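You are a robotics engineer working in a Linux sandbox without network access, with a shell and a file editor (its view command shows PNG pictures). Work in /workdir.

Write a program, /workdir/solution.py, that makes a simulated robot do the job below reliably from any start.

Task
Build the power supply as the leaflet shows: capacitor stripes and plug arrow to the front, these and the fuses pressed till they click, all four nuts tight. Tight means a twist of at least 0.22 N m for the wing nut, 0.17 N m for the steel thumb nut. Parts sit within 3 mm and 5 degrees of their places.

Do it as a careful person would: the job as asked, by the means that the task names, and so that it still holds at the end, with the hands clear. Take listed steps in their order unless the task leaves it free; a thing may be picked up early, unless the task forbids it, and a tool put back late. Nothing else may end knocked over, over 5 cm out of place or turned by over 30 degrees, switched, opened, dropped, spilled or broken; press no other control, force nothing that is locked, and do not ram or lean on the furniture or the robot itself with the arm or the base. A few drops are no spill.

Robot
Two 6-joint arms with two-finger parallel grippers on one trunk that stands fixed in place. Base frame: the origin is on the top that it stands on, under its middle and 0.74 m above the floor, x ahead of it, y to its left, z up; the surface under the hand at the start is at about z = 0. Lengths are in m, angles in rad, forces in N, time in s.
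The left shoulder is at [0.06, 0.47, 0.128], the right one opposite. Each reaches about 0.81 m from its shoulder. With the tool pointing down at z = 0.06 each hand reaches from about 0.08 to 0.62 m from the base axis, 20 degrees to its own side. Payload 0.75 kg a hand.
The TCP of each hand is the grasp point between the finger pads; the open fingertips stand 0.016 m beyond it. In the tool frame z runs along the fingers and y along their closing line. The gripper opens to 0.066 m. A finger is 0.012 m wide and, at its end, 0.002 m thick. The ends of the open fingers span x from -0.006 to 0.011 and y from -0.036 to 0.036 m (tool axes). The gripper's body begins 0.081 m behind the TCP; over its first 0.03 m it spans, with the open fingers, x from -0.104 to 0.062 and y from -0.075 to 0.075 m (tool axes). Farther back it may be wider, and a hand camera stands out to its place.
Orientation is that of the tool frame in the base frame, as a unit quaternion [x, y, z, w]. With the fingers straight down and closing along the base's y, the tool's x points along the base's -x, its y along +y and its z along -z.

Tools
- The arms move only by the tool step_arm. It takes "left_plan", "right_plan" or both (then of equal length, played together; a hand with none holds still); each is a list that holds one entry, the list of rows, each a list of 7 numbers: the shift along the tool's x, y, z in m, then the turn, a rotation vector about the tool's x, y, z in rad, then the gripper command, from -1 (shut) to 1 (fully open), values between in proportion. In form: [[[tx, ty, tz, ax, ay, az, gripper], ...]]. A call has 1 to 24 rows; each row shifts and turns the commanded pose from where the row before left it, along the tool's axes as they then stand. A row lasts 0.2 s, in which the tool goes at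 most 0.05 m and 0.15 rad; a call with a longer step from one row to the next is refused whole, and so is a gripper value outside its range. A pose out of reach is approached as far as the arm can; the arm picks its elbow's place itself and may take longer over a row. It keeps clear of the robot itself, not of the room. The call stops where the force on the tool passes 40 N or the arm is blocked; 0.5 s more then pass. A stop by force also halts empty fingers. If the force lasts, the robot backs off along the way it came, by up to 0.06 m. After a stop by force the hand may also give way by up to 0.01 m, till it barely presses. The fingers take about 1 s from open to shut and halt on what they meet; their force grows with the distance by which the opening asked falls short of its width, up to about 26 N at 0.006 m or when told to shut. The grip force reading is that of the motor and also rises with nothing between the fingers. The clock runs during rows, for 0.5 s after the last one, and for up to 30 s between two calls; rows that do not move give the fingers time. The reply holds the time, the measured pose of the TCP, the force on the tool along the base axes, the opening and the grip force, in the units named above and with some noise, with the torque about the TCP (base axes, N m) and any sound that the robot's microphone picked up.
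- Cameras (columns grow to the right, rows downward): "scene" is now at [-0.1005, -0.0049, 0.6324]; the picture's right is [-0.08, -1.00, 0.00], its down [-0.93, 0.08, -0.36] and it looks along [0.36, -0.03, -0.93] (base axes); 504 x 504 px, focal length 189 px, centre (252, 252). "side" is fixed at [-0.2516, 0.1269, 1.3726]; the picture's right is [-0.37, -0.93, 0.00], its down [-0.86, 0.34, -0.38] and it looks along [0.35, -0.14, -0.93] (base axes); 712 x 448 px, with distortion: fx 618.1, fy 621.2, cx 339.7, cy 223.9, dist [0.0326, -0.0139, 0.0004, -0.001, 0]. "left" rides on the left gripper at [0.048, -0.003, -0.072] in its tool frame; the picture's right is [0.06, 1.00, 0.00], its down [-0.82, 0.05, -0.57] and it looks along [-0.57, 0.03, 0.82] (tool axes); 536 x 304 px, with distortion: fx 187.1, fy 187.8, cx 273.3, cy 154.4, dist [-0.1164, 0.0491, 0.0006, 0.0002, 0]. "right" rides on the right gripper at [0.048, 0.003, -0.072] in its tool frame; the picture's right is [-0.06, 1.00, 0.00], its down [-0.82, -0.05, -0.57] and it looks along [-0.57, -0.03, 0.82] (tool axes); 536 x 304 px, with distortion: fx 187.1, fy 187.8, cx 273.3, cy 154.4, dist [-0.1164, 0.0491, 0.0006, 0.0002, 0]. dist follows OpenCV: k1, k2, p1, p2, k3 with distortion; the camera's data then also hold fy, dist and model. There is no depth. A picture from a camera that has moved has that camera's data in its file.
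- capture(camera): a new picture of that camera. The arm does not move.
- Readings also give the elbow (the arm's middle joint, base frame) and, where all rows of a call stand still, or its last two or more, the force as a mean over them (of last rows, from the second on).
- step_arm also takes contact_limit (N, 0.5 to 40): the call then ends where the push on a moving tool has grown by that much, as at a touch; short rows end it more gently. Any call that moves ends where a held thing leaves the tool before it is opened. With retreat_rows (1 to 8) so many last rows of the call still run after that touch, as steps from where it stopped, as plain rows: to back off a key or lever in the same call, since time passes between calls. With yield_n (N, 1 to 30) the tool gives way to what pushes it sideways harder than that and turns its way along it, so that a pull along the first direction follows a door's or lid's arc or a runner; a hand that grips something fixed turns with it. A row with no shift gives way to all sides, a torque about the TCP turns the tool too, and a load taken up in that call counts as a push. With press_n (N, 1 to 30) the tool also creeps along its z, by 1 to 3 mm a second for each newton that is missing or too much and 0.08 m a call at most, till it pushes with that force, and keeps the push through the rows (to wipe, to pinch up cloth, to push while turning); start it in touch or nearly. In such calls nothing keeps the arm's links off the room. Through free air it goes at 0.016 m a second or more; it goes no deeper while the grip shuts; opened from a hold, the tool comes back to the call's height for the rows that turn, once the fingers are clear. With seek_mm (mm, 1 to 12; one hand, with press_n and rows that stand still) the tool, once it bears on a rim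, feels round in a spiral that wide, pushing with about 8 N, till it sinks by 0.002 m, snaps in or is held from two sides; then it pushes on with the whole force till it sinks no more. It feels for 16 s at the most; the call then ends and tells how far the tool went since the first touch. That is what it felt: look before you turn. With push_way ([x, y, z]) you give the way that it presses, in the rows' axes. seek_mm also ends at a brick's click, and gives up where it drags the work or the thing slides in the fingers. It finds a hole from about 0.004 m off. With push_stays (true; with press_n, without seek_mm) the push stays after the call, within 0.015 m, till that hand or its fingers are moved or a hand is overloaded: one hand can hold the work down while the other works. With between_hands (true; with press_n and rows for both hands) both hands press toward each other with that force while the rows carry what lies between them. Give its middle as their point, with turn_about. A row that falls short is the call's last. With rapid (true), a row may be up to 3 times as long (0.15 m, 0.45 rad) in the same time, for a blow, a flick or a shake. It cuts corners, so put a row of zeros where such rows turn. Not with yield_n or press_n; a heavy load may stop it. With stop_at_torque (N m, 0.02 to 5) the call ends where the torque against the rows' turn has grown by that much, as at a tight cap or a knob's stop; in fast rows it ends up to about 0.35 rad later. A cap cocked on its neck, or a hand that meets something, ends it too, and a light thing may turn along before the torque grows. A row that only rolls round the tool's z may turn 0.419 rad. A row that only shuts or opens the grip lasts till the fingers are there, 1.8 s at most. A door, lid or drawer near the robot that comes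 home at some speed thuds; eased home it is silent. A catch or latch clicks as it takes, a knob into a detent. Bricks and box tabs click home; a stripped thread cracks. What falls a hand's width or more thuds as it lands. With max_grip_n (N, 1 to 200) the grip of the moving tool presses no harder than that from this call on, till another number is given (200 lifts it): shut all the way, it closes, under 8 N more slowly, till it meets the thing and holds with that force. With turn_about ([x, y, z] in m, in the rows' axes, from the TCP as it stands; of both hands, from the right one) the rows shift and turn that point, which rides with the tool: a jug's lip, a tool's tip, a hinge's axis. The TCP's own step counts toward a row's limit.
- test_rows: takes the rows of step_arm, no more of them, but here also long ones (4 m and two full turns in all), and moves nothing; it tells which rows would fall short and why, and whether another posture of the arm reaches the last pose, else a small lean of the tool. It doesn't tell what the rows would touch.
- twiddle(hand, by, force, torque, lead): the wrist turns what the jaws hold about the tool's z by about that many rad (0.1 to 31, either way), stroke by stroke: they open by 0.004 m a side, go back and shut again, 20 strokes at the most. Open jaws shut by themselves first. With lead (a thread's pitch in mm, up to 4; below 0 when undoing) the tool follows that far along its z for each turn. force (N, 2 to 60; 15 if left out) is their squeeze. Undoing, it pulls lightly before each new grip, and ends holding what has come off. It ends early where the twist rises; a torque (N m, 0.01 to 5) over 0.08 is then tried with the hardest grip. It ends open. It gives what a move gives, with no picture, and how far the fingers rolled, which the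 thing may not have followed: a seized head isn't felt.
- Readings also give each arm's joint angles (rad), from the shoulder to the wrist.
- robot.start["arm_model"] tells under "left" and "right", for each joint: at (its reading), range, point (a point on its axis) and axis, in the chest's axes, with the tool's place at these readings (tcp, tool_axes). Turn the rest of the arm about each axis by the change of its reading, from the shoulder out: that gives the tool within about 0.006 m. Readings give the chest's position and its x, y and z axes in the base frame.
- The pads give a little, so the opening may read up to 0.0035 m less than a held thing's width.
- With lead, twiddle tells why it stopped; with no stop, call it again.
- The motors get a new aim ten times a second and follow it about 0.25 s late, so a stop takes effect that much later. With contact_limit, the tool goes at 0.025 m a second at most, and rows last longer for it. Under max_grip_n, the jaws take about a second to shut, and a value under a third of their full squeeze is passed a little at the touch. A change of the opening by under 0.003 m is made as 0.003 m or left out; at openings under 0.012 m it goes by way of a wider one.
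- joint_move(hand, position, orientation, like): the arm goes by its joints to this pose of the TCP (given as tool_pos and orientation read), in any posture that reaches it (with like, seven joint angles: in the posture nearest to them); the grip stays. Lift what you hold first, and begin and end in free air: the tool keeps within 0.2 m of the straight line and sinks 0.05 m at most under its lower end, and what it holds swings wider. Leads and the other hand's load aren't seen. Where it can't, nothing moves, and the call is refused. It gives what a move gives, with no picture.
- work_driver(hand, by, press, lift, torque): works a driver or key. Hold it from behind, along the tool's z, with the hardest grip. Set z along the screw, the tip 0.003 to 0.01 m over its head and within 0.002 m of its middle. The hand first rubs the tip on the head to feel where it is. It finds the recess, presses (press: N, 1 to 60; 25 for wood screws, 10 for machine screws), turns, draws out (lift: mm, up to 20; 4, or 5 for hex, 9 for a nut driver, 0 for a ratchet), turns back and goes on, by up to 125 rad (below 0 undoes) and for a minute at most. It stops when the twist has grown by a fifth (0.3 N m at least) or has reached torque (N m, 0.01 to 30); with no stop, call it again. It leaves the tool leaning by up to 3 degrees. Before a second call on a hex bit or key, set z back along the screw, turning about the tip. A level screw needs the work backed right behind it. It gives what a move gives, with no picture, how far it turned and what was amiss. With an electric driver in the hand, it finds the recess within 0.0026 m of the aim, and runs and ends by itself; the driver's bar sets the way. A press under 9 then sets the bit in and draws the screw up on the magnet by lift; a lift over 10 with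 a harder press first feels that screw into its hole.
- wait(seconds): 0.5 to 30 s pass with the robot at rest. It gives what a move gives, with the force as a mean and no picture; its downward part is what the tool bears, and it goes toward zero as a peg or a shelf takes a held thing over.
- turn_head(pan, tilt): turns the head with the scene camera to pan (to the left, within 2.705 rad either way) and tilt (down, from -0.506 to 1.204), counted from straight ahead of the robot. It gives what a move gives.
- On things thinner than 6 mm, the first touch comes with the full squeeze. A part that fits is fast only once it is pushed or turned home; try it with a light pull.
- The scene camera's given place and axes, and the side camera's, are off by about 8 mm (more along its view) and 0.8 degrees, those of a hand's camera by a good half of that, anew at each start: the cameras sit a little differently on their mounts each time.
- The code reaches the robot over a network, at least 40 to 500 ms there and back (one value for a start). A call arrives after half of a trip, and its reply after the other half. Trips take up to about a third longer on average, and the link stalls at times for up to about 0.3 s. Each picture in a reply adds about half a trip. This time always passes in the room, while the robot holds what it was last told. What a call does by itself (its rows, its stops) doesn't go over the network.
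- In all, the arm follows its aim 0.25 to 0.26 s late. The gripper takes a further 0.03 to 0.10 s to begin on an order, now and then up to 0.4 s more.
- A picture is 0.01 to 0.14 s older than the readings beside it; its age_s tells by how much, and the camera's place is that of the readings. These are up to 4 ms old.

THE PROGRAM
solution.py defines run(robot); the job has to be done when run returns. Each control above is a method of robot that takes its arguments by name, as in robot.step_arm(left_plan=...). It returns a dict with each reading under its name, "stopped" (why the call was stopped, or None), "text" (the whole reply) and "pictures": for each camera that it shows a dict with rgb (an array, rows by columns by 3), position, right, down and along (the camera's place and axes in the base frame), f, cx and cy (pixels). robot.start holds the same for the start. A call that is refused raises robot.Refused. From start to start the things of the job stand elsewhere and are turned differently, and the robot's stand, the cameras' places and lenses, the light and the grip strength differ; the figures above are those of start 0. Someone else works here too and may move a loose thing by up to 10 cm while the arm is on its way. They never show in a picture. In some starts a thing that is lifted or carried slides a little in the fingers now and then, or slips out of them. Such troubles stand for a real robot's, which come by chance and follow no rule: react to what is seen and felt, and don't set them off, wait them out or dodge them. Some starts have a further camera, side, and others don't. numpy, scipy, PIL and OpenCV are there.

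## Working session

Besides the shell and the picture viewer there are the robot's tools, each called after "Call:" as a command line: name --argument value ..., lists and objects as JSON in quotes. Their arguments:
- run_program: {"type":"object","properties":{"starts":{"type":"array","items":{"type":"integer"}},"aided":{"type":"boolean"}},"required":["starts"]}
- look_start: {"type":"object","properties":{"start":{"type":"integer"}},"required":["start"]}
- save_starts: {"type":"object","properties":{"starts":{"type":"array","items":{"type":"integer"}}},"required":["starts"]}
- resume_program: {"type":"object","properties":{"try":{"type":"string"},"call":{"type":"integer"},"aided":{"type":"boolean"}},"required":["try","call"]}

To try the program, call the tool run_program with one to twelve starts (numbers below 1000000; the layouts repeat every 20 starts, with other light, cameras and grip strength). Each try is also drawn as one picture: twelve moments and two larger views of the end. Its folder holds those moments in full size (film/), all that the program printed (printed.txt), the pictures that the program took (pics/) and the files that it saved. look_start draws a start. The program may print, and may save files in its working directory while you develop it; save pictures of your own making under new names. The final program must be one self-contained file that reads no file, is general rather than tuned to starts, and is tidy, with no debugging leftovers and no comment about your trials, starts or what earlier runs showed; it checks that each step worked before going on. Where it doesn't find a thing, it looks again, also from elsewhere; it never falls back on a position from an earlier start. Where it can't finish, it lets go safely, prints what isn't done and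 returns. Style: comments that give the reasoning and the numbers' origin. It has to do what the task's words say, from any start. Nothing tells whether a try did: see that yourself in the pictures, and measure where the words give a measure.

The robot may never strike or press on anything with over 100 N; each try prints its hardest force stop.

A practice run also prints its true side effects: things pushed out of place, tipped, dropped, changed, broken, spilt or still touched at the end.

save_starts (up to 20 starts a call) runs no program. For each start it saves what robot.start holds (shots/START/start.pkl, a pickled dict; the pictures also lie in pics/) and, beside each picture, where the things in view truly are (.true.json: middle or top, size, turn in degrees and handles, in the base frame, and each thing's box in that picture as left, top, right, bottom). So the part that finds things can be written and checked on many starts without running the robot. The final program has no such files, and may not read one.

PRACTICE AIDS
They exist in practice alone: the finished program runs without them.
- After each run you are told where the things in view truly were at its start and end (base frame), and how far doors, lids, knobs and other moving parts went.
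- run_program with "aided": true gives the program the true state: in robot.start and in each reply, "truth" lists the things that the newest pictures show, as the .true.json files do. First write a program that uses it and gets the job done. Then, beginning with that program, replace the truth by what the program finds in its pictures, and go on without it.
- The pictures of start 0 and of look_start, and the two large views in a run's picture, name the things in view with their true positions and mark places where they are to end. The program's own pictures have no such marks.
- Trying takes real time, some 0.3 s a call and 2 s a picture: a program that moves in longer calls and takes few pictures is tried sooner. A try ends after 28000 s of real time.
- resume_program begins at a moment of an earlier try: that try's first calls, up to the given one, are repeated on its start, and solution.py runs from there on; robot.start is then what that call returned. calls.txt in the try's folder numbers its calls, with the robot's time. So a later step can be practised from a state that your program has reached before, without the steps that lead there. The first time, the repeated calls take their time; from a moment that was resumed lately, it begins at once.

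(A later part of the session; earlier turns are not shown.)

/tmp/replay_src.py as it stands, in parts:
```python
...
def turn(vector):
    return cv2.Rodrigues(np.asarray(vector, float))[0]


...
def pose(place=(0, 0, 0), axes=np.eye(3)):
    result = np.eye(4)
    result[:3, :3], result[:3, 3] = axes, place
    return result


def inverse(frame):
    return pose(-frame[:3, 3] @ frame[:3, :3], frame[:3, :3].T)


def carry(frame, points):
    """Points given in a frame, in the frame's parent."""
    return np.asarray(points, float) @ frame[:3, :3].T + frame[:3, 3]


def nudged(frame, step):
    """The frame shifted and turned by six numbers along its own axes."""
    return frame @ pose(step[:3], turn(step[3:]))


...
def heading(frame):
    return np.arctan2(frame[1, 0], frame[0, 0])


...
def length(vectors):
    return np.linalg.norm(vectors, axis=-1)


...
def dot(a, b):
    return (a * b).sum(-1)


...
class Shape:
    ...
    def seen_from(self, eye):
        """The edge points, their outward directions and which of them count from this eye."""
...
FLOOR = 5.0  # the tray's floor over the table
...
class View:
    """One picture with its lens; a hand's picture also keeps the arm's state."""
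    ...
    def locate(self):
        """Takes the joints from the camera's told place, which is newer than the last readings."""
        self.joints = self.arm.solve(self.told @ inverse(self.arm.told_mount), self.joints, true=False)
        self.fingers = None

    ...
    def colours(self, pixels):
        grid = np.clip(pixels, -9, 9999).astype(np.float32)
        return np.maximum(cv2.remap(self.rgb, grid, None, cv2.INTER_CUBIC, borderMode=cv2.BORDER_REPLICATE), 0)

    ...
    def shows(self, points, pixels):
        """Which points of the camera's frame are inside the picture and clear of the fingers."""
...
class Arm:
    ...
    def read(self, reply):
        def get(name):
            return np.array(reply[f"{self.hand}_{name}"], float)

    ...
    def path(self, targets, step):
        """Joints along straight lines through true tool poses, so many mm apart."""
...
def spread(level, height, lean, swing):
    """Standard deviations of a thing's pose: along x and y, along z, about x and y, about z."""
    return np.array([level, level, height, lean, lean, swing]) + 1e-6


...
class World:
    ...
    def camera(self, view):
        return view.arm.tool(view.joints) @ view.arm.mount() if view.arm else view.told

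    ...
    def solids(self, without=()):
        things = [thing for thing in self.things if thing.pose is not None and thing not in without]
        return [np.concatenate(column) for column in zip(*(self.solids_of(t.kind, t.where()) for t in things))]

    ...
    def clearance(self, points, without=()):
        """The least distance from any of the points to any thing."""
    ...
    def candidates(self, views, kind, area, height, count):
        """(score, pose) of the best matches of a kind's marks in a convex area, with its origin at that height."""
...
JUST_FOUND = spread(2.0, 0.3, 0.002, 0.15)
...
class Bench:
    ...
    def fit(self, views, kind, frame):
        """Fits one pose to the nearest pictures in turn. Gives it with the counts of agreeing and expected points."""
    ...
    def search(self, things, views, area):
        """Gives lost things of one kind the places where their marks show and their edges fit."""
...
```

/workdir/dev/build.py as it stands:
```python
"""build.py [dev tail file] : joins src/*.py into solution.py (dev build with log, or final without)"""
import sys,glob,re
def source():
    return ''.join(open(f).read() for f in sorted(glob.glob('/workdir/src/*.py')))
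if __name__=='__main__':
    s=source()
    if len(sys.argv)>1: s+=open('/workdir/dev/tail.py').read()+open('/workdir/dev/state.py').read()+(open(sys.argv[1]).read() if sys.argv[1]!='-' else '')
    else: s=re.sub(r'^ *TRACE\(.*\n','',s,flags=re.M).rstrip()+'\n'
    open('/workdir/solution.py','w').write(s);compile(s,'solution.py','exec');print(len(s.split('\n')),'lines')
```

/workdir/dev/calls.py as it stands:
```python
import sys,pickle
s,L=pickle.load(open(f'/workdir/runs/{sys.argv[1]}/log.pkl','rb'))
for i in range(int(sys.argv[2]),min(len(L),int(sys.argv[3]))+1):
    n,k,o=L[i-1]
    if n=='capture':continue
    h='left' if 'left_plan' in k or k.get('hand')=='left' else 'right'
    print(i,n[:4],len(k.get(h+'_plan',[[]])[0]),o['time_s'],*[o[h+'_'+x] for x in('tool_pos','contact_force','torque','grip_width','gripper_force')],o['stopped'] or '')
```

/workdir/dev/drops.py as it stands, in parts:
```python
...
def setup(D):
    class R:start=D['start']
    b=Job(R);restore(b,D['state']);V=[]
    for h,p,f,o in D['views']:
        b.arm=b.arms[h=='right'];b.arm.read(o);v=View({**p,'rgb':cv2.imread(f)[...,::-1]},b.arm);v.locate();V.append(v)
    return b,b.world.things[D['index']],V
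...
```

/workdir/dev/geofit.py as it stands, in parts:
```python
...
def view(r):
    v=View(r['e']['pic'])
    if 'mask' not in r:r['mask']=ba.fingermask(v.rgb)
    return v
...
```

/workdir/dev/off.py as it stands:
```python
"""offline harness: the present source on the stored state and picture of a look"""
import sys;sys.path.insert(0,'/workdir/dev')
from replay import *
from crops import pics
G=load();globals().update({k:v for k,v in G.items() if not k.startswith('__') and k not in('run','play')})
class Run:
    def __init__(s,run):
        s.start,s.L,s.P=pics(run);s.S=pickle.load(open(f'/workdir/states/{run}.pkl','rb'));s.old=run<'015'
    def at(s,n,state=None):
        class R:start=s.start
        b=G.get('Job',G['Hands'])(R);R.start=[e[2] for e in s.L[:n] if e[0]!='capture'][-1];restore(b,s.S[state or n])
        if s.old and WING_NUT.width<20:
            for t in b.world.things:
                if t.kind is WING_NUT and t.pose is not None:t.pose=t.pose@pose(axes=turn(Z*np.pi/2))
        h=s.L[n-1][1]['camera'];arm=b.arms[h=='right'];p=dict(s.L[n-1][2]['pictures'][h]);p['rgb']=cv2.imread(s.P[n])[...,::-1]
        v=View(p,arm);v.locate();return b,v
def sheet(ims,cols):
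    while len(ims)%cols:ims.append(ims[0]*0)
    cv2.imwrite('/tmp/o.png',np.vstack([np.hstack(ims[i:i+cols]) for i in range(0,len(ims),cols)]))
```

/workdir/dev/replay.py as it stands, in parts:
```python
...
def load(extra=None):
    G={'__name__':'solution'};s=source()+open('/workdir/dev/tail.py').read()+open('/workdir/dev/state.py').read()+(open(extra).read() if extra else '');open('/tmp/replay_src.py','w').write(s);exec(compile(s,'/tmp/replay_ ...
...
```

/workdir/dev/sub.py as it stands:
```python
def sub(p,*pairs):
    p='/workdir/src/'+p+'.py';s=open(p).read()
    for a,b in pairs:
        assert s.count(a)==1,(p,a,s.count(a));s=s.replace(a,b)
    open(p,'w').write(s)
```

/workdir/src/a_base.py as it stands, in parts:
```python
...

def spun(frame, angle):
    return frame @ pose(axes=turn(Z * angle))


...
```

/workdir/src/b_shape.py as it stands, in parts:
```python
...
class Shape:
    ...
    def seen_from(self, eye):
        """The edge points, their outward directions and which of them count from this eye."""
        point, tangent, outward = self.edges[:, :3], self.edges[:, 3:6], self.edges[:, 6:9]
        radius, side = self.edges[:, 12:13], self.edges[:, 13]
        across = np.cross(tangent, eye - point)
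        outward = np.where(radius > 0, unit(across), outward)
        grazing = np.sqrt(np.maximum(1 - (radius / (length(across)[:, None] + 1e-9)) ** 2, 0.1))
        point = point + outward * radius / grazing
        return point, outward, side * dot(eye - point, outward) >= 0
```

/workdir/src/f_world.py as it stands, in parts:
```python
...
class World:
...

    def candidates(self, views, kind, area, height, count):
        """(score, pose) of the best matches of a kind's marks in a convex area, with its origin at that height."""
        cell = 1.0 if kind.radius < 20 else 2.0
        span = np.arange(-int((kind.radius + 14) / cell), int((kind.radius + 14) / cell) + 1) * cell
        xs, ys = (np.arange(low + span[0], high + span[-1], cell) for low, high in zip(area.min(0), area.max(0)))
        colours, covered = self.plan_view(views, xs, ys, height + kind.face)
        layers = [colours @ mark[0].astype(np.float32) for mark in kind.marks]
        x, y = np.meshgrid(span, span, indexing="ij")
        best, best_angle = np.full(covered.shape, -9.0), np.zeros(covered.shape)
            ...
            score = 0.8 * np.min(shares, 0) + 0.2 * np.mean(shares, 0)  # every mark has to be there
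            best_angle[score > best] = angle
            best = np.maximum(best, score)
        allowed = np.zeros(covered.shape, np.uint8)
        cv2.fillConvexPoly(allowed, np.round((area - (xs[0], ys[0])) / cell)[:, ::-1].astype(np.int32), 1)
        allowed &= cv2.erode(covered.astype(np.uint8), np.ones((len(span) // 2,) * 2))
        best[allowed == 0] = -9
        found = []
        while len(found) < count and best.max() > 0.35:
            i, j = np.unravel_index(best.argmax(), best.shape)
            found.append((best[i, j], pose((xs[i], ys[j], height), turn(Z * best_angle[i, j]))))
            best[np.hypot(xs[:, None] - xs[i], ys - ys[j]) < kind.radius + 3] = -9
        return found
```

```bash
cd /workdir && f=$(ls runs/015_start6/*said* runs/015_start6/*/said* 2>/dev/null | head -1); echo $f; head -40 $f; cat dev/mock.py | head -120
```

```text
runs/015_start6/said.txt
[45 71s] ===== pad
[47 104s]   confirm True 0.45
[47 104s]   approach 0 [  0.91  -0.76 -26.82]
[49 106s]   approach 1 [ 0.58 -0.9  -0.63]
[49 106s]   confirm True 0.49
[51 108s]   taken True 50.8 [-0.09  0.   12.74] [ 0.91 -0.03 12.75]
[53 110s]   height pad 0.0 0.42 0.42
[53 110s]   lifted True 50.8 [ 1.03 -0.02 12.74] [ 0.26  0.07 -0.  ]
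[56 114s]   height pad 0.0 0.55 0.55
[58 116s]   height pad 0.0 0.48 0.48
[58 116s]   over (True, True) [-0.03  0.66 43.91]
[59 118s]   lower 0 [-0.02  0.33 39.71] [ 1. -0.  1.] 
[60 119s]   lower 0 [ 0.62  0.17 35.92] [1. 0. 2.] 
[61 120s]   lower 0 [ 0.27 -0.16 32.25] [ 0. -1.  2.] 
[62 121s]   lower 0 [ 0.14  0.58 28.07] [0. 0. 1.] 
[63 122s]   lower 0 [ 0.06  0.43 20.55] [0. 0. 2.] 
[64 124s]   lower 0 [ 0.1   0.67 12.87] [1. 0. 1.] 
[65 125s]   lower 0 [0.08 0.34 4.71] [ 0. -0.  1.] 
[67 127s]   height pad 0.0 0.45 0.45
[67 127s]   left None (np.float64(0.0), np.float32(0.4532197)) [-0.01 -0.    0.  ]
[67 127s] ===== pad
[70 130s]   confirm True 0.45
[70 130s]   approach 0 [  0.57   0.25 -27.67]
[72 133s]   approach 1 [ 0.58  0.18 -1.22]
[72 133s]   confirm True 0.45
[74 134s]   taken True 50.8 [ 0.3   0.   11.82] [ 0.35 -0.03 11.82]
[76 137s]   height pad 0.0 0.42 0.42
[76 137s]   lifted True 50.8 [ 0.36 -0.04 11.8 ] [-0.11 -0.12  0.  ]
[79 141s]   height pad -0.5 0.52 0.49
[81 143s]   height pad -0.5 0.43 0.41
[81 143s]   over (True, True) [-0.24  0.56 44.94]
[82 144s]   lower 0 [ 0.34 -0.29 40.67] [ 1. -0.  1.] 
[83 145s]   lower 0 [ 0.12  0.5  37.29] [ 1. -1.  2.] 
[84 147s]   lower 0 [ 0.24  0.36 32.87] [-0. -0.  2.] 
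[85 148s]   lower 0 [-0.03  0.58 29.68] [1. 0. 1.] 
[86 149s]   lower 0 [ 0.01  0.43 22.49] [ 1. -0.  2.] 
[87 150s]   lower 0 [ 0.16  0.68 15.11] [ 1. -1.  2.] 
[88 152s]   lower 0 [-0.04  0.5   8.16] [ 1. -0.  1.] 
[89 152s]   lower 0 [-0.52  1.05  4.72] [-1.  2.  4.] 
[91 155s]   height pad 0.0 0.27 0.27
"""mock.py SEED [trouble rate]: the job's logic on a crude stand-in for the robot (catches Python errors only)"""
import sys;sys.path.insert(0,'/workdir/dev')
from surv import *
rng=np.random.default_rng(int(sys.argv[1]));RATE=float(sys.argv[2])
START=pickle.load(open('/workdir/runs/013_start3/log.pkl','rb'))[0]
ERROR_SPREAD*=1e-3
class T:
    def __init__(s,k,q):s.kind=k;s.pose=pose(q[:3],turn(Z*np.radians(q[3] if len(q)>3 else 0)));s.turned=0;s.clicked=False
TH=[T(CHASSIS,(266,-15,14))]+[T(k,q) for k in LOOSE_KINDS for q in TRUE[k.name]]
def rest(t,p):
    for s in leaflet():
        f=(TH[0] if s.base is CHASSIS else TH[1]).pose@s.place
        if s.kind is t.kind and length(f[:2,3]-p[:2])<8:
            if length(f[:2,3]-p[:2])>2 and t.pose[2,3]>f[2,3]+s.entry-.5:return f[2,3]+s.entry
            return f[2,3]+(5.5*max(1-t.turned/38,0) if t.kind in TIGHT else PUSH_FITS[t.kind][0]*(not t.clicked) if t.kind in PUSH_FITS else 0)
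    return FLOOR+t.kind.rests[0 if any(length(p[:2]-q[:2])<4 for q in TRUE[t.kind.name]) else -1]
class Fake:
    start=START
    class Refused(Exception):pass
    def __init__(s):
        s.A={h:Arm(s,h) for h in('left','right')};s.o=dict(START);s.o['pictures']={};s.t=0
        for h,a in s.A.items():a.cmd=a.chain(a.aim)[0];a.cam=inverse(a.told)@View(START['pictures'][h]).told;a.held=None
    def step_arm(s,stop_at_torque=None,**k):
        (h,(rows,)),=k.items();h=h[:-5];a=s.A[h];o=dict(s.o);o['stopped']=None;tq=0.04;assert 0<len(rows)<=24
        for r in rows:
            r=np.array(r);roll=not r[:5].any();assert length(r[:3])<=.05 and length(r[3:6])<=(.419 if roll else .15) and abs(r[6])<=1
            s.t+=.2;a.cmd=nudged(a.cmd,np.r_[r[:3]*1000,r[3:6]]);q=a.solve(a.cmd,a.joints);sag,fr=a.lag(q);a.joints=np.clip(a.joints,q-sag-fr,q-sag+fr);assert abs(a.joints[5])<3.05
            F=a.tool();want=(r[6]+1)*33;near=[t for t in TH[1:] if length(t.pose[:2,3]-F[:2,3])<6 and F[2,3]-TIP<t.pose[2,3]+t.kind.top];near.sort(key=lambda t:-t.pose[2,3]);t=a.held;over=0
            if t and want>a.opening:t.pose[2,3]=rest(t,t.pose[:3,3]);a.held=None
            elif t:
                P=F@a.rel;over=rest(t,P[:3,3])-P[2,3];on=t.kind in TIGHT and abs(P[1,3])<130 and (over>-.1 or t.turned)
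                if on and roll:
                    t.turned=max(t.turned+r[5],0);tq+=max(t.turned-38,0)*.6
                    if stop_at_torque and tq>.16:o['stopped']='torque';a.cmd=F;break
                if t.turned:t.pose[2,3]=rest(t,t.pose[:3,3])
                else:t.pose=raised(P,max(over,0))
                if over<-8 and abs(P[1,3]+15)>150 and rng.random()<RATE/10:
                    if rng.random()<.5:a.opening-=2.5
                    else:t.pose[2,3]=rest(t,P[:3,3]);a.held=None;a.opening=0;o['stopped']='left';a.cmd=F;break
            elif near and want<near[0].kind.width<a.opening:a.held=near[0];a.rel=inverse(F)@near[0].pose;a.rel[1,3]=0;a.opening=near[0].kind.width-1.2
            elif near and a.opening<1:t=near[0];over=t.pose[2,3]+t.kind.top+TIP-F[2,3]
            if not a.held:a.opening=want
            if over>0:
                J=a.jacobian(a.joints,F[:3,3])[2];a.joints=a.joints+J/STIFFNESS*over/(J@(J/STIFFNESS))
                if a.held and not t.turned:t.pose=a.tool()@a.rel
                if t.kind in PUSH_FITS and over>6 and not t.clicked and rng.random()<.25-RATE*.6:t.clicked=True;o['heard']='snap'
        F=a.tool();s.t+=.9
        u={'time_s':s.t,h+'_tool_pos':F[:3,3]/1000,h+'_orientation':Rotation.from_matrix(F[:3,:3]).as_quat(),h+'_joint angles':np.insert(a.joints,2,0),h+'_grip_width':a.opening/1000,h+'_contact_force':[0,0,8 if over>0 else 0],h+'_torque':[0,0,tq+rng.normal()*.02]};s.o.update(u);o.update(u);o['text']='time_s';return o
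    def capture(s,camera):
        a=s.A[camera];F=a.tool()@a.cam;s.t+=.6
        return dict(text='',pictures={camera:{**START['pictures'][camera],'position':F[:3,3]/1000,'right':F[:3,0],'down':F[:3,1],'along':F[:3,2]}})
def nearest(kind,f):return min((t for t in TH if t.kind is kind),key=lambda t:length(t.pose[:3,3]-f[:3,3]))
def sight(w,view,kind,f,prior,solids):
    if length(w.camera(view)[:3,3]-f[:3,3])>200+2.5*kind.radius:return None
    t=nearest(kind,f)
    if kind.radius<30 and 25<length(view.arm.tool()[:3,3]-t.pose[:3,3])<75 and abs(f[1,3]+15)>150 and t.pose[2,3]<17 and rng.random()<RATE/5:t.pose[:2,3]+=(14,14);t.pose[2,3]=rest(t,t.pose[:3,3])
    d=carry(inverse(f),t.pose[:3,3]);I=np.diag([4,4,4,1,1,1e4*(kind is CHASSIS)])
    return Sight(np.linalg.solve(I+np.linalg.inv(prior),I@np.r_[d,0,0,wrapped(heading(t.pose)-heading(f))]),I,40*(length(d)<8+kind.radius/5),40)
World.sight=sight
World.matches=lambda w,v,t,F:np.array([.5*np.exp(-length(nearest(t.kind,f).pose[:3,3]-f[:3,3])**2/4) for f in F])
World.candidates=lambda w,views,kind,area,h,n:[(1,t.pose.copy()) for t in TH if t.kind is kind and abs(t.pose[2,3]-h)<2 and (t.pose[:2,3]>area.min(0)-2).all() and (t.pose[:2,3]<area.max(0)+2).all()]
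G['run'](Fake());open('/tmp/said.txt','w').write('\n'.join(SAID))
if 'Traceback' in ''.join(SAID):print([s for s in SAID if 'Traceback' in s][0][-1200:])
```

```bash
cd /workdir && cat > /tmp/st.py <<'E'
import glob,re,collections,numpy as np
C=collections.defaultdict(list);Lf=collections.defaultdict(list);O=collections.defaultdict(list)
for f in sorted(glob.glob('runs/015_*/said.txt')):
    k=None
    for l in open(f):
        m=re.search(r'===== (.*)',l)
        if m:k=m.group(1)
        m=re.search(r'confirm (\w+) ([-\d.]+)',l)
        if m and m.group(1)!='True':C[k].append((m.group(1)[0],float(m.group(2))))
        m=re.search(r'left (\w+) \(np.float64\(([-\d.]+)\), np.\w+\(([-\d.e]+)\)',l)
        if m:Lf[k].append((m.group(1)[0],float(m.group(2)),float(m.group(3))))
        m=re.search(r'over \((.*?)\)',l)
        if m:O[k].append(m.group(1))
for k in Lf:
    print(k,'| confirm',sorted(C[k],key=lambda c:c[1])[:10]);s=np.array([x[2] for x in Lf[k]])
    print('   left',collections.Counter(x[0] for x in Lf[k]),collections.Counter(x[1] for x in Lf[k]),np.percentile(s,[0,10,50,100]).round(2));print('   over',collections.Counter(O[k]))
for k in O:
    if k not in Lf:print(k,'| confirm',sorted(C[k],key=lambda c:c[1])[:10],'\n   over',collections.Counter(O[k]))
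E
python3 /tmp/st.py; grep -h -E "MISHAP|FIND" runs/015_*/said.txt
```

```text
pad | confirm []
   left Counter({'N': 24}) Counter({0.0: 20, -1.0: 3, -2.0: 1}) [0.24 0.29 0.4  0.49]
   over Counter({'True, True': 24})
transformer | confirm []
   left Counter({'T': 24}) Counter({0.0: 24}) [0.39 0.42 0.46 0.52]
   over Counter({'True, True': 24})
clamp disc | confirm []
   left Counter({'N': 24}) Counter({0.0: 16, 1.0: 5, 2.0: 3}) [0.31 0.34 0.4  0.53]
   over Counter({'True, True': 24})
spacer | confirm []
   left Counter({'N': 48}) Counter({0.0: 29, -1.0: 15, 1.0: 3, -2.0: 1}) [0.1  0.15 0.23 0.33]
   over Counter({'True, True': 49})
board | confirm []
   left Counter({'T': 11}) Counter({0.0: 11}) [0.48 0.5  0.52 0.53]
   over Counter({'False, None': 8, 'None, None': 2, 'True, False': 1})
fuse | confirm []
   left Counter({'T': 23}) Counter({0.0: 18, -1.0: 3, 1.0: 1, -2.0: 1}) [0.29 0.35 0.38 0.47]
   over Counter({'True, True': 24})
capacitor | confirm []
   left Counter({'T': 22}) Counter({0.0: 22}) [0.45 0.47 0.51 0.55]
   over Counter({'True, True': 22})
plug | confirm []
   left Counter({'T': 11}) Counter({0.0: 11}) [0.37 0.41 0.45 0.51]
   over Counter({'True, True': 11})
wing nut | confirm [] 
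   over Counter({'True, True': 24})
thumb nut | confirm [('F', 0.21)] 
   over Counter({'True, True': 20, 'None, None': 2})
[560 878s] MISHAP the thumb nut is no longer where it was
[570 893s] FIND thumb nut [ 185.85 -171.4     4.94] [ 185.89 -172.02    4.89]
[666 1060s] MISHAP the fingers missed the fuse
[676 1074s] FIND fuse [ 183.4  -285.33   16.03] [ 183.84 -285.5    15.92]
[666 1202s] MISHAP the fuse did not click
[746 1313s] MISHAP the fuse did not go down to its seat
[768 1352s] FIND fuse [ 199.31 -161.85   11.18] [ 200.91 -161.91    8.13]
[430 763s] MISHAP the hand was stopped on its way (stopped in row 8 (right hand): the held thing left the tool; the commanded pose is now the measured one)
[441 780s] FIND board [ 281.81 -183.28   56.55] False
[449 796s] FIND board [ 247.22 -209.39  116.  ] False
[457 812s] FIND board [ 238.  -341.8  184. ] False
[466 830s] FIND board [247.22 185.35 116.  ] False
[474 847s] FIND board [238.  316.1 184. ] False
[436 734s] MISHAP the spacer did not go down to its seat
[459 771s] FIND spacer [ 299.95 -152.67    4.13] [ 299.75 -152.88    4.88]
```

```bash
cd /workdir && export OMP_NUM_THREADS=1 OPENBLAS_NUM_THREADS=1 && cat > /tmp/v.py <<'E'
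import sys;sys.path.insert(0,'/workdir/dev')
from drops import *
C=pickle.load(open('/workdir/states/drops.pkl','rb'))
ims=[]
for i in (36,53,30,47):
    D=C[i];print(i,D['run'],D['true'] and {k:D['true'][k] for k in ('centre','tilt')})
    for j in (0,2,4):
        ims.append(cv2.imread(D['views'][j][2]))
sheet(ims,3)
E
python3 /tmp/v.py
```

```text
36 016_start22 {'centre': [0.304, -0.322, 0.031], 'tilt': 0}
53 016_start24 {'centre': [0.263, -0.19, 0.033], 'tilt': 4}
30 016_start22 {'centre': [0.257, 0.154, 0.019], 'tilt': 0}
47 016_start24 {'centre': [0.204, 0.244, 0.019], 'tilt': 0}
```

View /tmp/o.png

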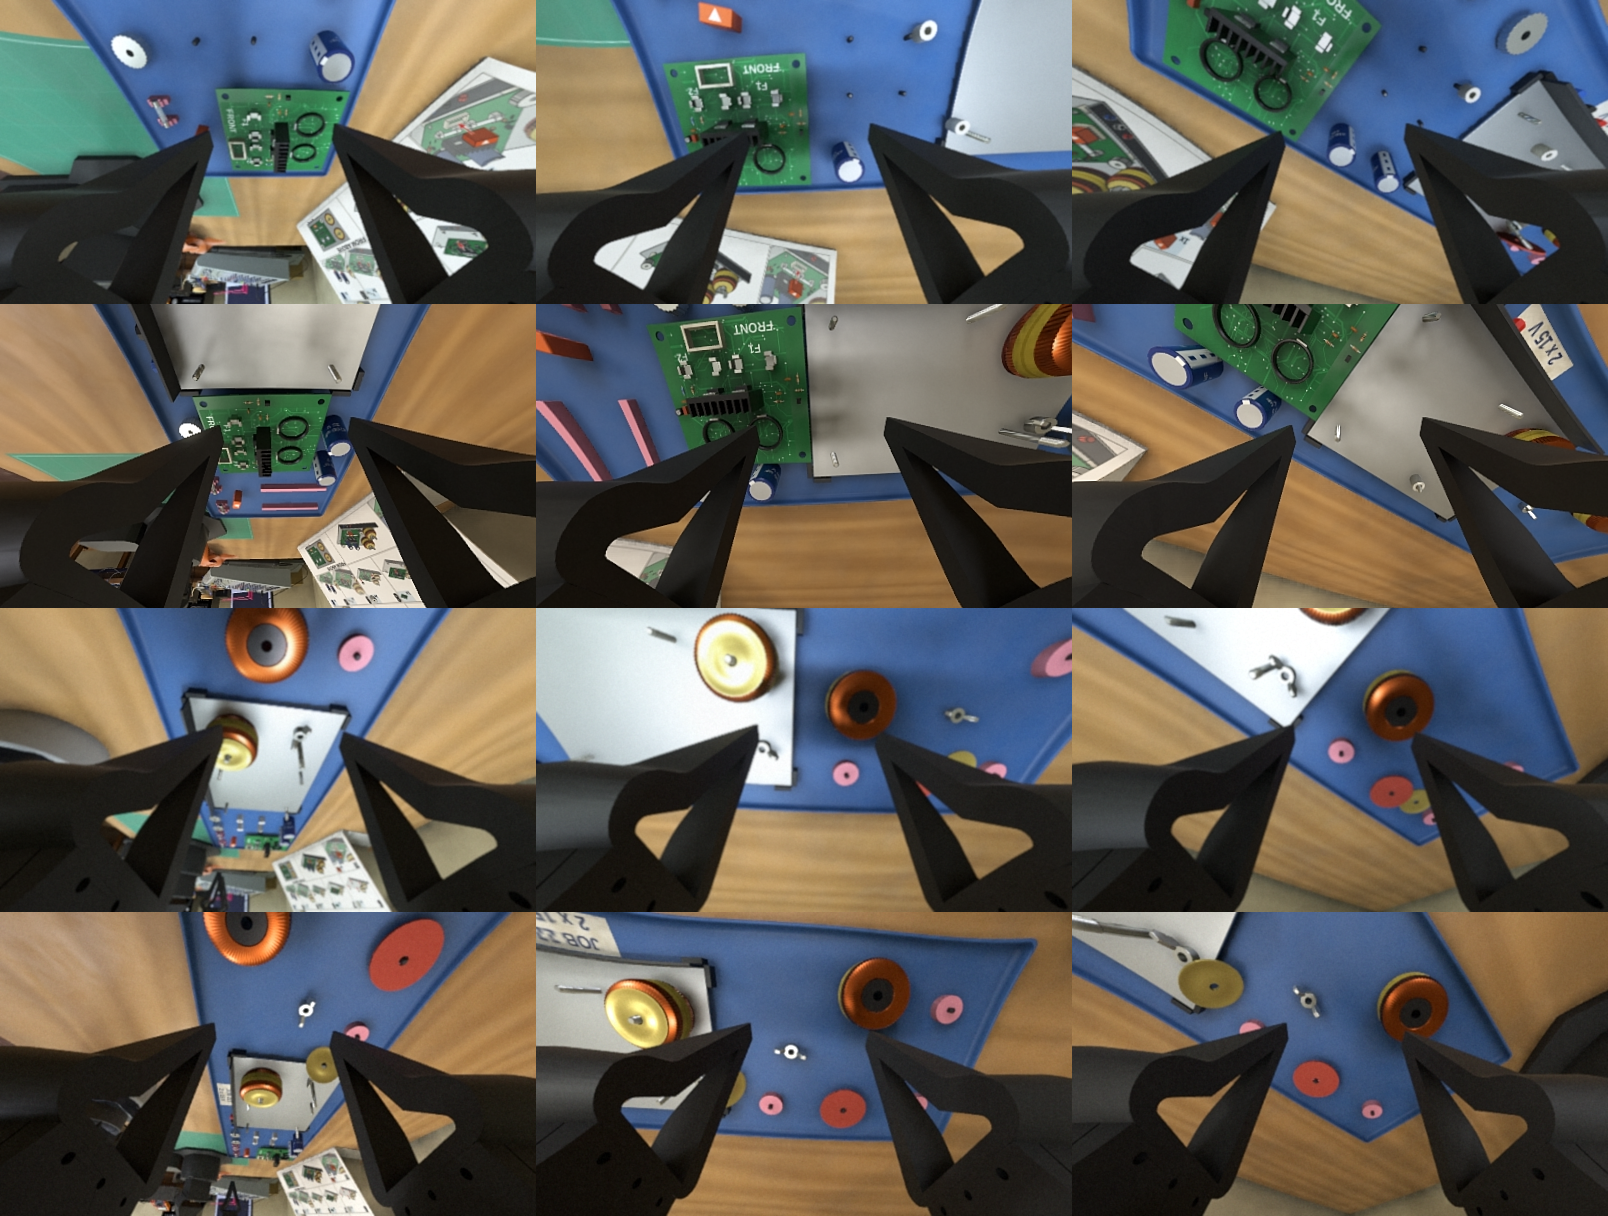

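```bash
cd /workdir && cp -r src keep/src_017 && cat dev/sub.py && cat dev/state.py && cat dev/tail.py && cat > /tmp/e.py <<'E'
import sys;sys.path.insert(0,'/workdir/dev')
from sub import sub
sub('a_base',('''def spun(frame, angle):''','''def backed(tool, distance):
    return tool @ pose(-distance * Z)


def spun(frame, angle):'''))
sub('b_shape',('(length(across)[:, None] + 1e-9)','(length(across)[..., None] + 1e-9)'))
sub('f_world',('''    def candidates(self, views, kind, area, height, count):''','''    def candidates(self, views, kind, area, height, count, least=0.35):'''),
('best.max() > 0.35:','best.max() > least:'),
('''            best[np.hypot(xs[:, None] - xs[i], ys - ys[j]) < kind.radius + 3] = -9
        return found
''','''            best[np.hypot(xs[:, None] - xs[i], ys - ys[j]) < kind.radius + 3] = -9
        return found

    def contrasts(self, view, kind, frames, widths):
        """Per pose, about how many edge points show their cue between so far inside and so far outside."""
        relative = inverse(self.camera(view)) @ frames
        points, outward, counts = kind.seen_from(np.linalg.inv(relative)[:, None, :3, 3])
        fall = 0
        for sign in (1, -1):
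            seen = (points - sign * widths * outward) @ relative[:, :3, :3].transpose(0, 2, 1) + relative[:, None, :3, 3]
            pixels = view.pixels(seen)
            counts = counts & view.shows(seen, pixels)
            fall = fall + sign * dot(np.log(view.colours(pixels) + 12), kind.edges[:, 9:12])
        return dot(counts, np.tanh(2 * fall))

    def tumbled(self, views, kind, frame):
        """The pose near a rough one, at any height and tilt, that suits all the pictures together.

        Of many random steps the best few survive, and the steps shrink round by round. Some are
        quarter turns, since an outline may look the same after these.
        """
        random, frames = np.random.default_rng(0), [frame]
        for size in np.geomspace(kind.radius / 5, 0.25, 20):
            steps = random.normal(size=(120, 6)) * np.repeat([size, 1.5 * size / kind.radius], 3)
            steps *= random.uniform(0.2, 1, (120, 1))
            steps[:12, 5] += np.arange(12) * np.pi / 2
            frames = np.array([*frames, *(nudged(frames[random.integers(len(frames))], step) for step in steps)])
            widths = 0.6 + random.uniform(0, 2 * size, (len(kind.edges), 1))
            frames = frames[np.argsort(-sum(self.contrasts(view, kind, frames, widths) for view in views))[:6]]
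        return frames[0]
'''))
E
python3 /tmp/e.py; export OMP_NUM_THREADS=1 OPENBLAS_NUM_THREADS=1; python3 dev/calls.py 015_start17 428 442 | cut -c1-200
```

```text
def sub(p,*pairs):
    p='/workdir/src/'+p+'.py';s=open(p).read()
    for a,b in pairs:
        assert s.count(a)==1,(p,a,s.count(a));s=s.replace(a,b)
    open(p,'w').write(s)
def snapshot(b):
    import copy
    arms = [{k: v for k, v in a.__dict__.items() if k not in ('robot', 'reply', 'view')} for a in b.arms]
    things = [{**t.__dict__, 'kind': t.kind.name, 'holder': t.holder and t.holder.hand} for t in b.world.things]
    return copy.deepcopy(dict(arms=arms, things=things, cov=b.world.cov, tray=b.tray, parking=[b.parking[a] for a in b.arms]))
def restore(b, d):
    kinds = {k.name: k for k in LOOSE_KINDS + [CHASSIS]}; hands = {a.hand: a for a in b.arms}
    for a, e in zip(b.arms, d['arms']): a.__dict__.update(e); a.read(b.robot.start)
    b.world.things = []
    for e in d['things']:
        t = Thing(None, None); t.__dict__.update({**e, 'kind': kinds[e['kind']], 'holder': hands.get(e['holder'])}); b.world.things.append(t)
    b.chassis = b.world.things[0]; b.world.cov = d['cov']; b.tray = d['tray']; b.parking = dict(zip(b.arms, d['parking']))

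# ======== development only ========
import pickle, traceback, time
np.set_printoptions(precision=2, suppress=True, linewidth=170)
LOG = []
HOOKS = {}
SAID = []
def TRACE(what, *a):
    if what in HOOKS: HOOKS[what](*a)
    elif what == 'say': SAID.append(' '.join(map(str, [f'[{len(LOG)} {NOW[0]:.0f}s]', *[round(float(x), 2) if isinstance(x, (float, np.floating)) else x for x in a]])))
NOW = [0]
class Logged:
    def __init__(s, robot): s.r = robot; s.start = robot.start; s.Refused = robot.Refused
    def __getstate__(s): return {}
    def __getattr__(s, name):
        if name.startswith('__') or name == 'r': raise AttributeError(name)
        def call(**k):
            o = getattr(s.r, name)(**k)
            e = dict(o); e['pictures'] = {c: {a: b for a, b in p.items() if a != 'rgb'} for c, p in o.get('pictures', {}).items()}
            LOG.append((name, k, e)); NOW[0] = o.get('time_s', NOW[0])
            odd = [l for l in o['text'].split('\n') if not l.startswith(('time_s', 'left_', 'right_', 'left joints allow', 'right joints allow', 'chest', 'head', 'stops so far'))]
            if odd and name != 'capture': TRACE('say', '   >>', ' | '.join(odd)[:400])
            return o
        return call
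_run = run
def run(robot):
    r = Logged(robot)
    try: globals().get('experiment', _run)(r)
    except Exception: SAID.append(traceback.format_exc()); print(SAID[-1][-300:])
    finally:
        if type(robot).__name__ != 'Fake':
            pickle.dump((robot.start, LOG), open('log.pkl', 'wb')); open('said.txt', 'w').write('\n'.join(SAID) + '\n')
    print('end', len(LOG), NOW[0], round(time.process_time()))
429 step 2 760.4 [0.3074, -0.3283, 0.0819] [0.0, 0.4, -3.9] [0.08, -0.12, 0.0] 0.0473 32.3 
430 step 13 763.2 [0.2876, -0.1838, 0.0823] [-1.6, -0.1, -0.1] [0.06, -0.11, 0.03] 0.0 22.8 stopped in row 8 (right hand): the held thing left the tool; the commanded pose is now the measured one
431 step 6 765.2 [0.2875, -0.1838, 0.0823] [-0.1, -1.1, -1.2] [0.09, -0.11, 0.02] 0.0 22.8 
432 step 4 767.1 [0.2877, -0.1844, 0.1056] [-0.7, 0.4, -3.1] [0.1, -0.08, 0.01] 0.01 0.1 
433 step 1 768.1 [0.2877, -0.1841, 0.1074] [0.6, -0.5, -2.5] [0.07, -0.1, 0.03] 0.01 0.0 
434 step 10 771.0 [0.2947, -0.1443, 0.1076] [-1.9, -3.1, -0.6] [0.08, -0.05, 0.0] 0.066 0.0 
436 step 9 774.2 [0.2503, -0.1829, 0.1072] [2.4, 3.4, -0.7] [-0.11, 0.03, 0.01] 0.066 0.0 
438 step 6 776.8 [0.35, -0.1844, 0.1081] [-2.9, -3.5, -1.4] [0.1, -0.07, -0.01] 0.066 0.1 
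440 step 9 780.0 [0.2944, -0.225, 0.1078] [3.4, 3.2, 1.3] [-0.04, 0.11, -0.05] 0.066 0.1 
442 step 17 787.0 [0.2597, -0.1686, 0.1076] [-1.6, -2.9, 0.2] [0.07, -0.01, -0.02] 0.066 0.1 
```

```bash
cd /workdir && export OMP_NUM_THREADS=1 OPENBLAS_NUM_THREADS=1 && cat > /tmp/e.py <<'E'
import sys;sys.path.insert(0,'/workdir/dev')
from sub import sub
sub('g_bench',('''BETWEEN_VIEWS =''','''TUMBLED = spread(2.0, 2.0, 0.08, 0.08)
BETWEEN_VIEWS ='''),
('''    def fit(self, views, kind, frame):
        """Fits one pose to the nearest pictures in turn. Gives it with the counts of agreeing and expected points."""
        world, cov, counts = self.world, np.diag(JUST_FOUND ** 2), []''','''    def fit(self, views, kind, frame, deviations=JUST_FOUND):
        """Fits one pose to the nearest pictures in turn. Gives it with the share of its edge points that agree."""
        world, cov, counts = self.world, np.diag(deviations ** 2), []'''),
('''        return frame, *np.sum([(0, 0), *counts], 0)
''','''        return frame, np.divide(*np.sum([(0, 5), *counts], 0))
'''),
('''                frame, agreeing, expected = self.fit(views, kind, frame)
                share = agreeing / (expected + 5)
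''','''                frame, share = self.fit(views, kind, frame)
'''))
E
python3 /tmp/e.py; grep -n "def overlay" -A22 dev/replay.py
cat > dev/tumb.py <<'E'
import sys,time;sys.path.insert(0,'/workdir/dev')
from drops import *
C=pickle.load(open('/workdir/states/drops.pkl','rb'))
def case(i):
    if i>=0:return (*setup(C[i]),C[i]['true'])
    R=Run('015_start17');b,v=R.at(441);V=[]
    for n in(435,437,439,441):
        b.arm=b.arms[1];b.arm.read(R.L[n-2][2]);v=View({**R.L[n-1][2]['pictures']['right'],'rgb':cv2.imread(R.P[n])[...,::-1]},b.arm);v.locate();V.append(v)
    return b,b.world.things[1],V,[t for t in R.L[440][2]['truth'] if 'board' in t['name']][0]
if __name__=='__main__':
  for i in map(int,sys.argv[1:]):
    b,thing,V,T=case(i);kind=thing.kind;w=b.world;V=V[1:5] if len(V)>4 else V
    print(i,kind.name,T and (T['centre'],T['tilt'],T.get('yaw_deg',T.get('turn'))),thing.last_place);t0=time.time()
    area=thing.last_place[:2]+120*np.array([[1,1],[1,-1],[-1,-1],[-1,1]])
    R=sorted((c for h in np.arange(0,42,2+kind.radius/12) for c in w.candidates(V,kind,area,FLOOR+h,4,0)),key=lambda c:-c[0]);print('   rough',time.time()-t0);done=[]
    for s,f in R:
        if w.clearance(carry(f,kind.solids[-1:,:3]))<0.7 or any(length(f[:3,3]-d)<kind.radius/4+3 for d in done):continue
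        done.append(f[:3,3]);t0=time.time();g=w.tumbled(V,kind,f);t1=time.time();h,share=b.fit(V,kind,g,TUMBLED)
        print('  ',round(s,2),f[:3,3],'->',g[:3,3],np.degrees([np.arccos(g[2,2]),heading(g)]),'->',h[:3,3],np.degrees([np.arccos(h[2,2]),heading(h)]),'share',round(share,2),round(t1-t0,1),round(time.time()-t1,1))
        if len(done)==3:break
E
python3 dev/tumb.py -1 36 53 30 47 31 48 29 46
```

```text
26:def overlay(G,world,view,things=None,sc=2,zoom=None):
27-    o=cv2.resize(view.rgb.astype(np.uint8)[...,::-1],None,fx=sc,fy=sc,interpolation=cv2.INTER_CUBIC);cam=world.camera(view);sol=world.solids();c=None
28-    for t in things or world.things:
29-        if t.pose is None:continue
30-        f=t.where(view.joints if t.holder is view.arm else None);rel=G['inverse'](cam)@f
31-        P=G['carry'](f,t.kind.seen_from(G['inverse'](rel)[:3,3])[0]);keep,u,n,_=world._edges(view,t.kind,rel,~world.hidden(P,cam[:3,3],sol))
32-        if t is zoom:c=view.pixels(G['carry'](rel,[0,0,t.kind.face*.6]))
33-        if not len(u):continue
34-        off,ok=view.edge_offsets(u,n,t.kind.edges[keep,9:12],2)
35-        for p,g in zip((u+.5)*sc-.5,ok&(abs(off)<.8)):cv2.circle(o,(int(p[0]+.5),int(p[1]+.5)),1,(0,255,0) if g else (255,0,255),-1)
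36-    if c is not None:o=cv2.getRectSubPix(o,(400,400),tuple(float(x) for x in (c+.5)*sc))
37-    return np.ascontiguousarray(o[::-1,::-1])
38-def load_run(run):
39-    G={'__name__':'solution'};f=f'/workdir/runs/{run}/solution.py';exec(compile(open(f).read(),f,'exec'),G);return G
40-def truth(G):
41-    for n,k,o in G['LOG'][::-1]:
42-        if o.get('truth'):return o['truth']Traceback (most recent call last):
  File "/workdir/dev/tumb.py", line 12, in <module>
    b,thing,V,T=case(i);kind=thing.kind;w=b.world;V=V[1:5] if len(V)>4 else V
                ~~~~^^^
  File "/workdir/dev/tumb.py", line 6, in case
    R=Run('015_start17');b,v=R.at(441);V=[]
                             ~~~~^^^^^
  File "/workdir/dev/off.py", line 11, in at
    b=G.get('Job',G['Hands'])(R);R.start=[e[2] for e in s.L[:n] if e[0]!='capture'][-1];restore(b,s.S[state or n])
                                                                                                  ~~~^^^^^^^^^^^^
KeyError: 441
```

```bash
cd /workdir && export OMP_NUM_THREADS=1 OPENBLAS_NUM_THREADS=1 && sed -i 's/b,v=R.at(441);V=\[\]/b,v=R.at(431 and max(n for n in R.S if n<430));b.arms[1].read(R.L[429][2]);b.world.things[1].lose();V=[]/' dev/tumb.py && python3 dev/tumb.py -1 36 53 30 47 31 48 29 46
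```

```text
-1 board ([0.284, -0.25, 0.045], 25, None) [ 281.83 -183.25   56.68]
   rough 3.1652376651763916
   0.73 [ 291.83 -249.25   23.5 ] -> [ 288.43 -247.62   30.31] [24.83 -5.16] -> [ 288.42 -247.82   30.44] [24.59 -5.16] share 0.85 2.5 0.1
   0.27 [ 391.83 -281.25    5.  ] -> [ 348.04 -258.35   37.85] [  0.93 -10.56] -> [ 348.04 -258.35   37.85] [  0.93 -10.56] share 0.0 2.3 0.1
   0.22 [ 239.83 -141.25   23.5 ] -> [ 257.37 -139.3    42.9 ] [  30.04 -107.48] -> [ 257.37 -139.3    42.9 ] [  30.04 -107.48] share 0.0 2.4 0.2
36 board ([0.304, -0.322, 0.031], 0, None) [ 292.21 -240.81   57.69]
   rough 3.2150280475616455
   1.17 [ 304.21 -322.81   14.25] -> [ 305.05 -321.72   15.27] [ 0.28 -0.84] -> [ 304.81 -322.21   15.24] [ 0.03 -0.9 ] share 0.98 2.3 0.1
   0.66 [ 294.21 -308.81   32.75] -> [ 304.97 -321.75   15.3 ] [ 0.43 -0.79] -> [ 304.81 -322.21   15.23] [ 0.03 -0.91] share 0.98 3.1 0.1
   0.23 [ 376.21 -314.81   42.  ] -> [ 333.12 -323.48    1.96] [ 27.03 -18.35] -> [ 333.12 -323.48    1.96] [ 27.03 -18.35] share 0.0 3.5 0.3
53 board ([0.263, -0.19, 0.033], 4, None) [ 274.4  -102.43   60.8 ]
   rough 3.426567554473877
   1.02 [ 260.4  -190.43   14.25] -> [ 261.82 -188.97   17.34] [4.12 0.5 ] -> [ 261.9  -189.77   16.81] [3.87 0.43] share 0.84 2.3 0.0
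   0.56 [ 256.4  -172.43   32.75] -> [ 261.84 -189.06   17.12] [4.03 0.6 ] -> [ 261.9  -189.78   16.8 ] [3.87 0.43] share 0.84 2.1 0.0
   0.22 [ 284.4  -108.43    5.  ] -> [ 277.66 -107.68   14.68] [  4.44 158.08] -> [ 277.66 -107.68   14.68] [  4.44 158.08] share 0.0 2.3 0.2
30 transformer ([0.257, 0.154, 0.019], 0, None) [281.05  99.15  77.66]
   rough 0.4965519905090332
   0.96 [257.05 155.15   5.  ] -> [258.19 154.86   3.66] [ 1.61 13.48] -> [257.42 154.14   3.95] [ 0.47 13.47] share 0.88 0.7 0.0
   0.86 [255.05 151.15  18.25] -> [257.4  152.82   4.13] [  4.05 -96.42] -> [257.29 153.96   4.21] [  0.76 -96.43] share 0.87 0.7 0.0
   0.25 [253.05 149.15  31.5 ] -> [255.81 155.27   4.29] [  3.92 148.14] -> [257.34 154.1    4.19] [  0.42 148.18] share 0.87 0.7 0.0
47 transformer ([0.204, 0.244, 0.019], 0, None) [236.06 178.27  73.76]
   rough 0.6988561153411865
   0.94 [204.06 244.27   5.  ] -> [202.03 245.59   3.4 ] [   5.14 -174.43] -> [203.57 243.83   4.23] [   0.2  -174.53] share 0.94 0.7 0.0
   0.77 [202.06 238.27  18.25] -> [201.46 243.5    3.89] [  5.22 -34.93] -> [203.64 243.88   4.25] [  0.1  -34.82] share 0.92 0.8 0.0
   0.31 [222.06  78.27  35.92] -> [228.18  66.8   24.98] [  9.91 -78.5 ] -> [222.97  62.53  25.69] [  3.26 -78.3 ] share 0.21 0.7 0.1
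31 pad ([0.312, 0.074, 0.036], 61, None) [304.89  58.84  73.45]
   rough 0.4662957191467285
   0.47 [262.89 138.84  46.67] -> [259.6  144.9   34.88] [ 26.67 -92.33] -> [259.17 145.25  31.68] [ 32.92 -94.6 ] share 0.34 0.5 0.0
   0.36 [258.89 142.84  38.33] -> [258.92 145.47  33.88] [  25.4  -172.53] -> [259.2  145.46  31.53] [  29.94 -172.64] share 0.32 0.5 0.0
   0.25 [260.89 144.84  25.83] -> [258.59 149.33  32.96] [  9.38 -91.3 ] -> [258.95 146.75  35.21] [  5.88 -91.17] share 0.69 0.5 0.0
48 pad ([0.316, 0.154, 0.017], 26, None) [307.67  80.41  78.15]
   rough 0.48782920837402344
   0.83 [315.67 152.41  21.67] -> [316.39 152.98  17.3 ] [ 25.1 167.3] -> [316.71 153.91  15.68] [ 25.95 167.05] share 0.97 0.5 0.0
   0.73 [317.67 154.41   9.17] -> [316.45 153.25  16.8 ] [ 25.23 -66.77] -> [316.73 153.96  15.57] [ 25.84 -68.44] share 0.96 0.5 0.0
   0.67 [311.67 148.41  34.17] -> [316.48 153.14  16.64] [25.05 -8.43] -> [316.72 153.93  15.6 ] [25.96 -8.71] share 0.96 0.5 0.0
29 clamp disc ([0.319, 0.282, 0.007], 0, None) [312.99 201.23  76.26]
   rough 0.4774026870727539
   0.67 [318.99 281.23   5.  ] -> [320.04 282.56   3.99] [  3.57 105.91] -> [319.46 281.66   5.61] [  1.2  105.86] share 0.97 0.5 0.0
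   0.59 [316.99 277.23  16.75] -> [319.53 282.06   5.31] [   4.91 -103.87] -> [319.41 281.56   5.85] [   1.23 -103.92] share 0.97 0.5 0.0
   0.47 [314.99 273.23  24.58] -> [319.65 282.14   4.94] [   1.21 -178.77] -> [319.42 281.58   5.77] [   1.22 -178.77] share 0.97 0.5 0.0
46 clamp disc ([0.302, 0.107, 0.022], 45, None) [303.08  57.7   76.31]
   rough 0.45016050338745117
   0.3 [305.08 101.7    8.92] -> [302.7  105.19  19.23] [ 42.59 -68.78] -> [302.27 105.14  21.19] [ 44.2  -68.39] share 0.83 0.5 0.0
   0.29 [301.08  99.7   20.67] -> [302.67 105.2   19.12] [ 42.21 -65.96] -> [302.29 105.09  21.31] [ 44.22 -65.4 ] share 0.83 0.5 0.0
   0.24 [299.08  95.7   32.42] -> [302.35 104.92  20.52] [  43.53 -114.36] -> [302.28 105.04  21.43] [  44.1  -114.73] share 0.86 0.5 0.0
```

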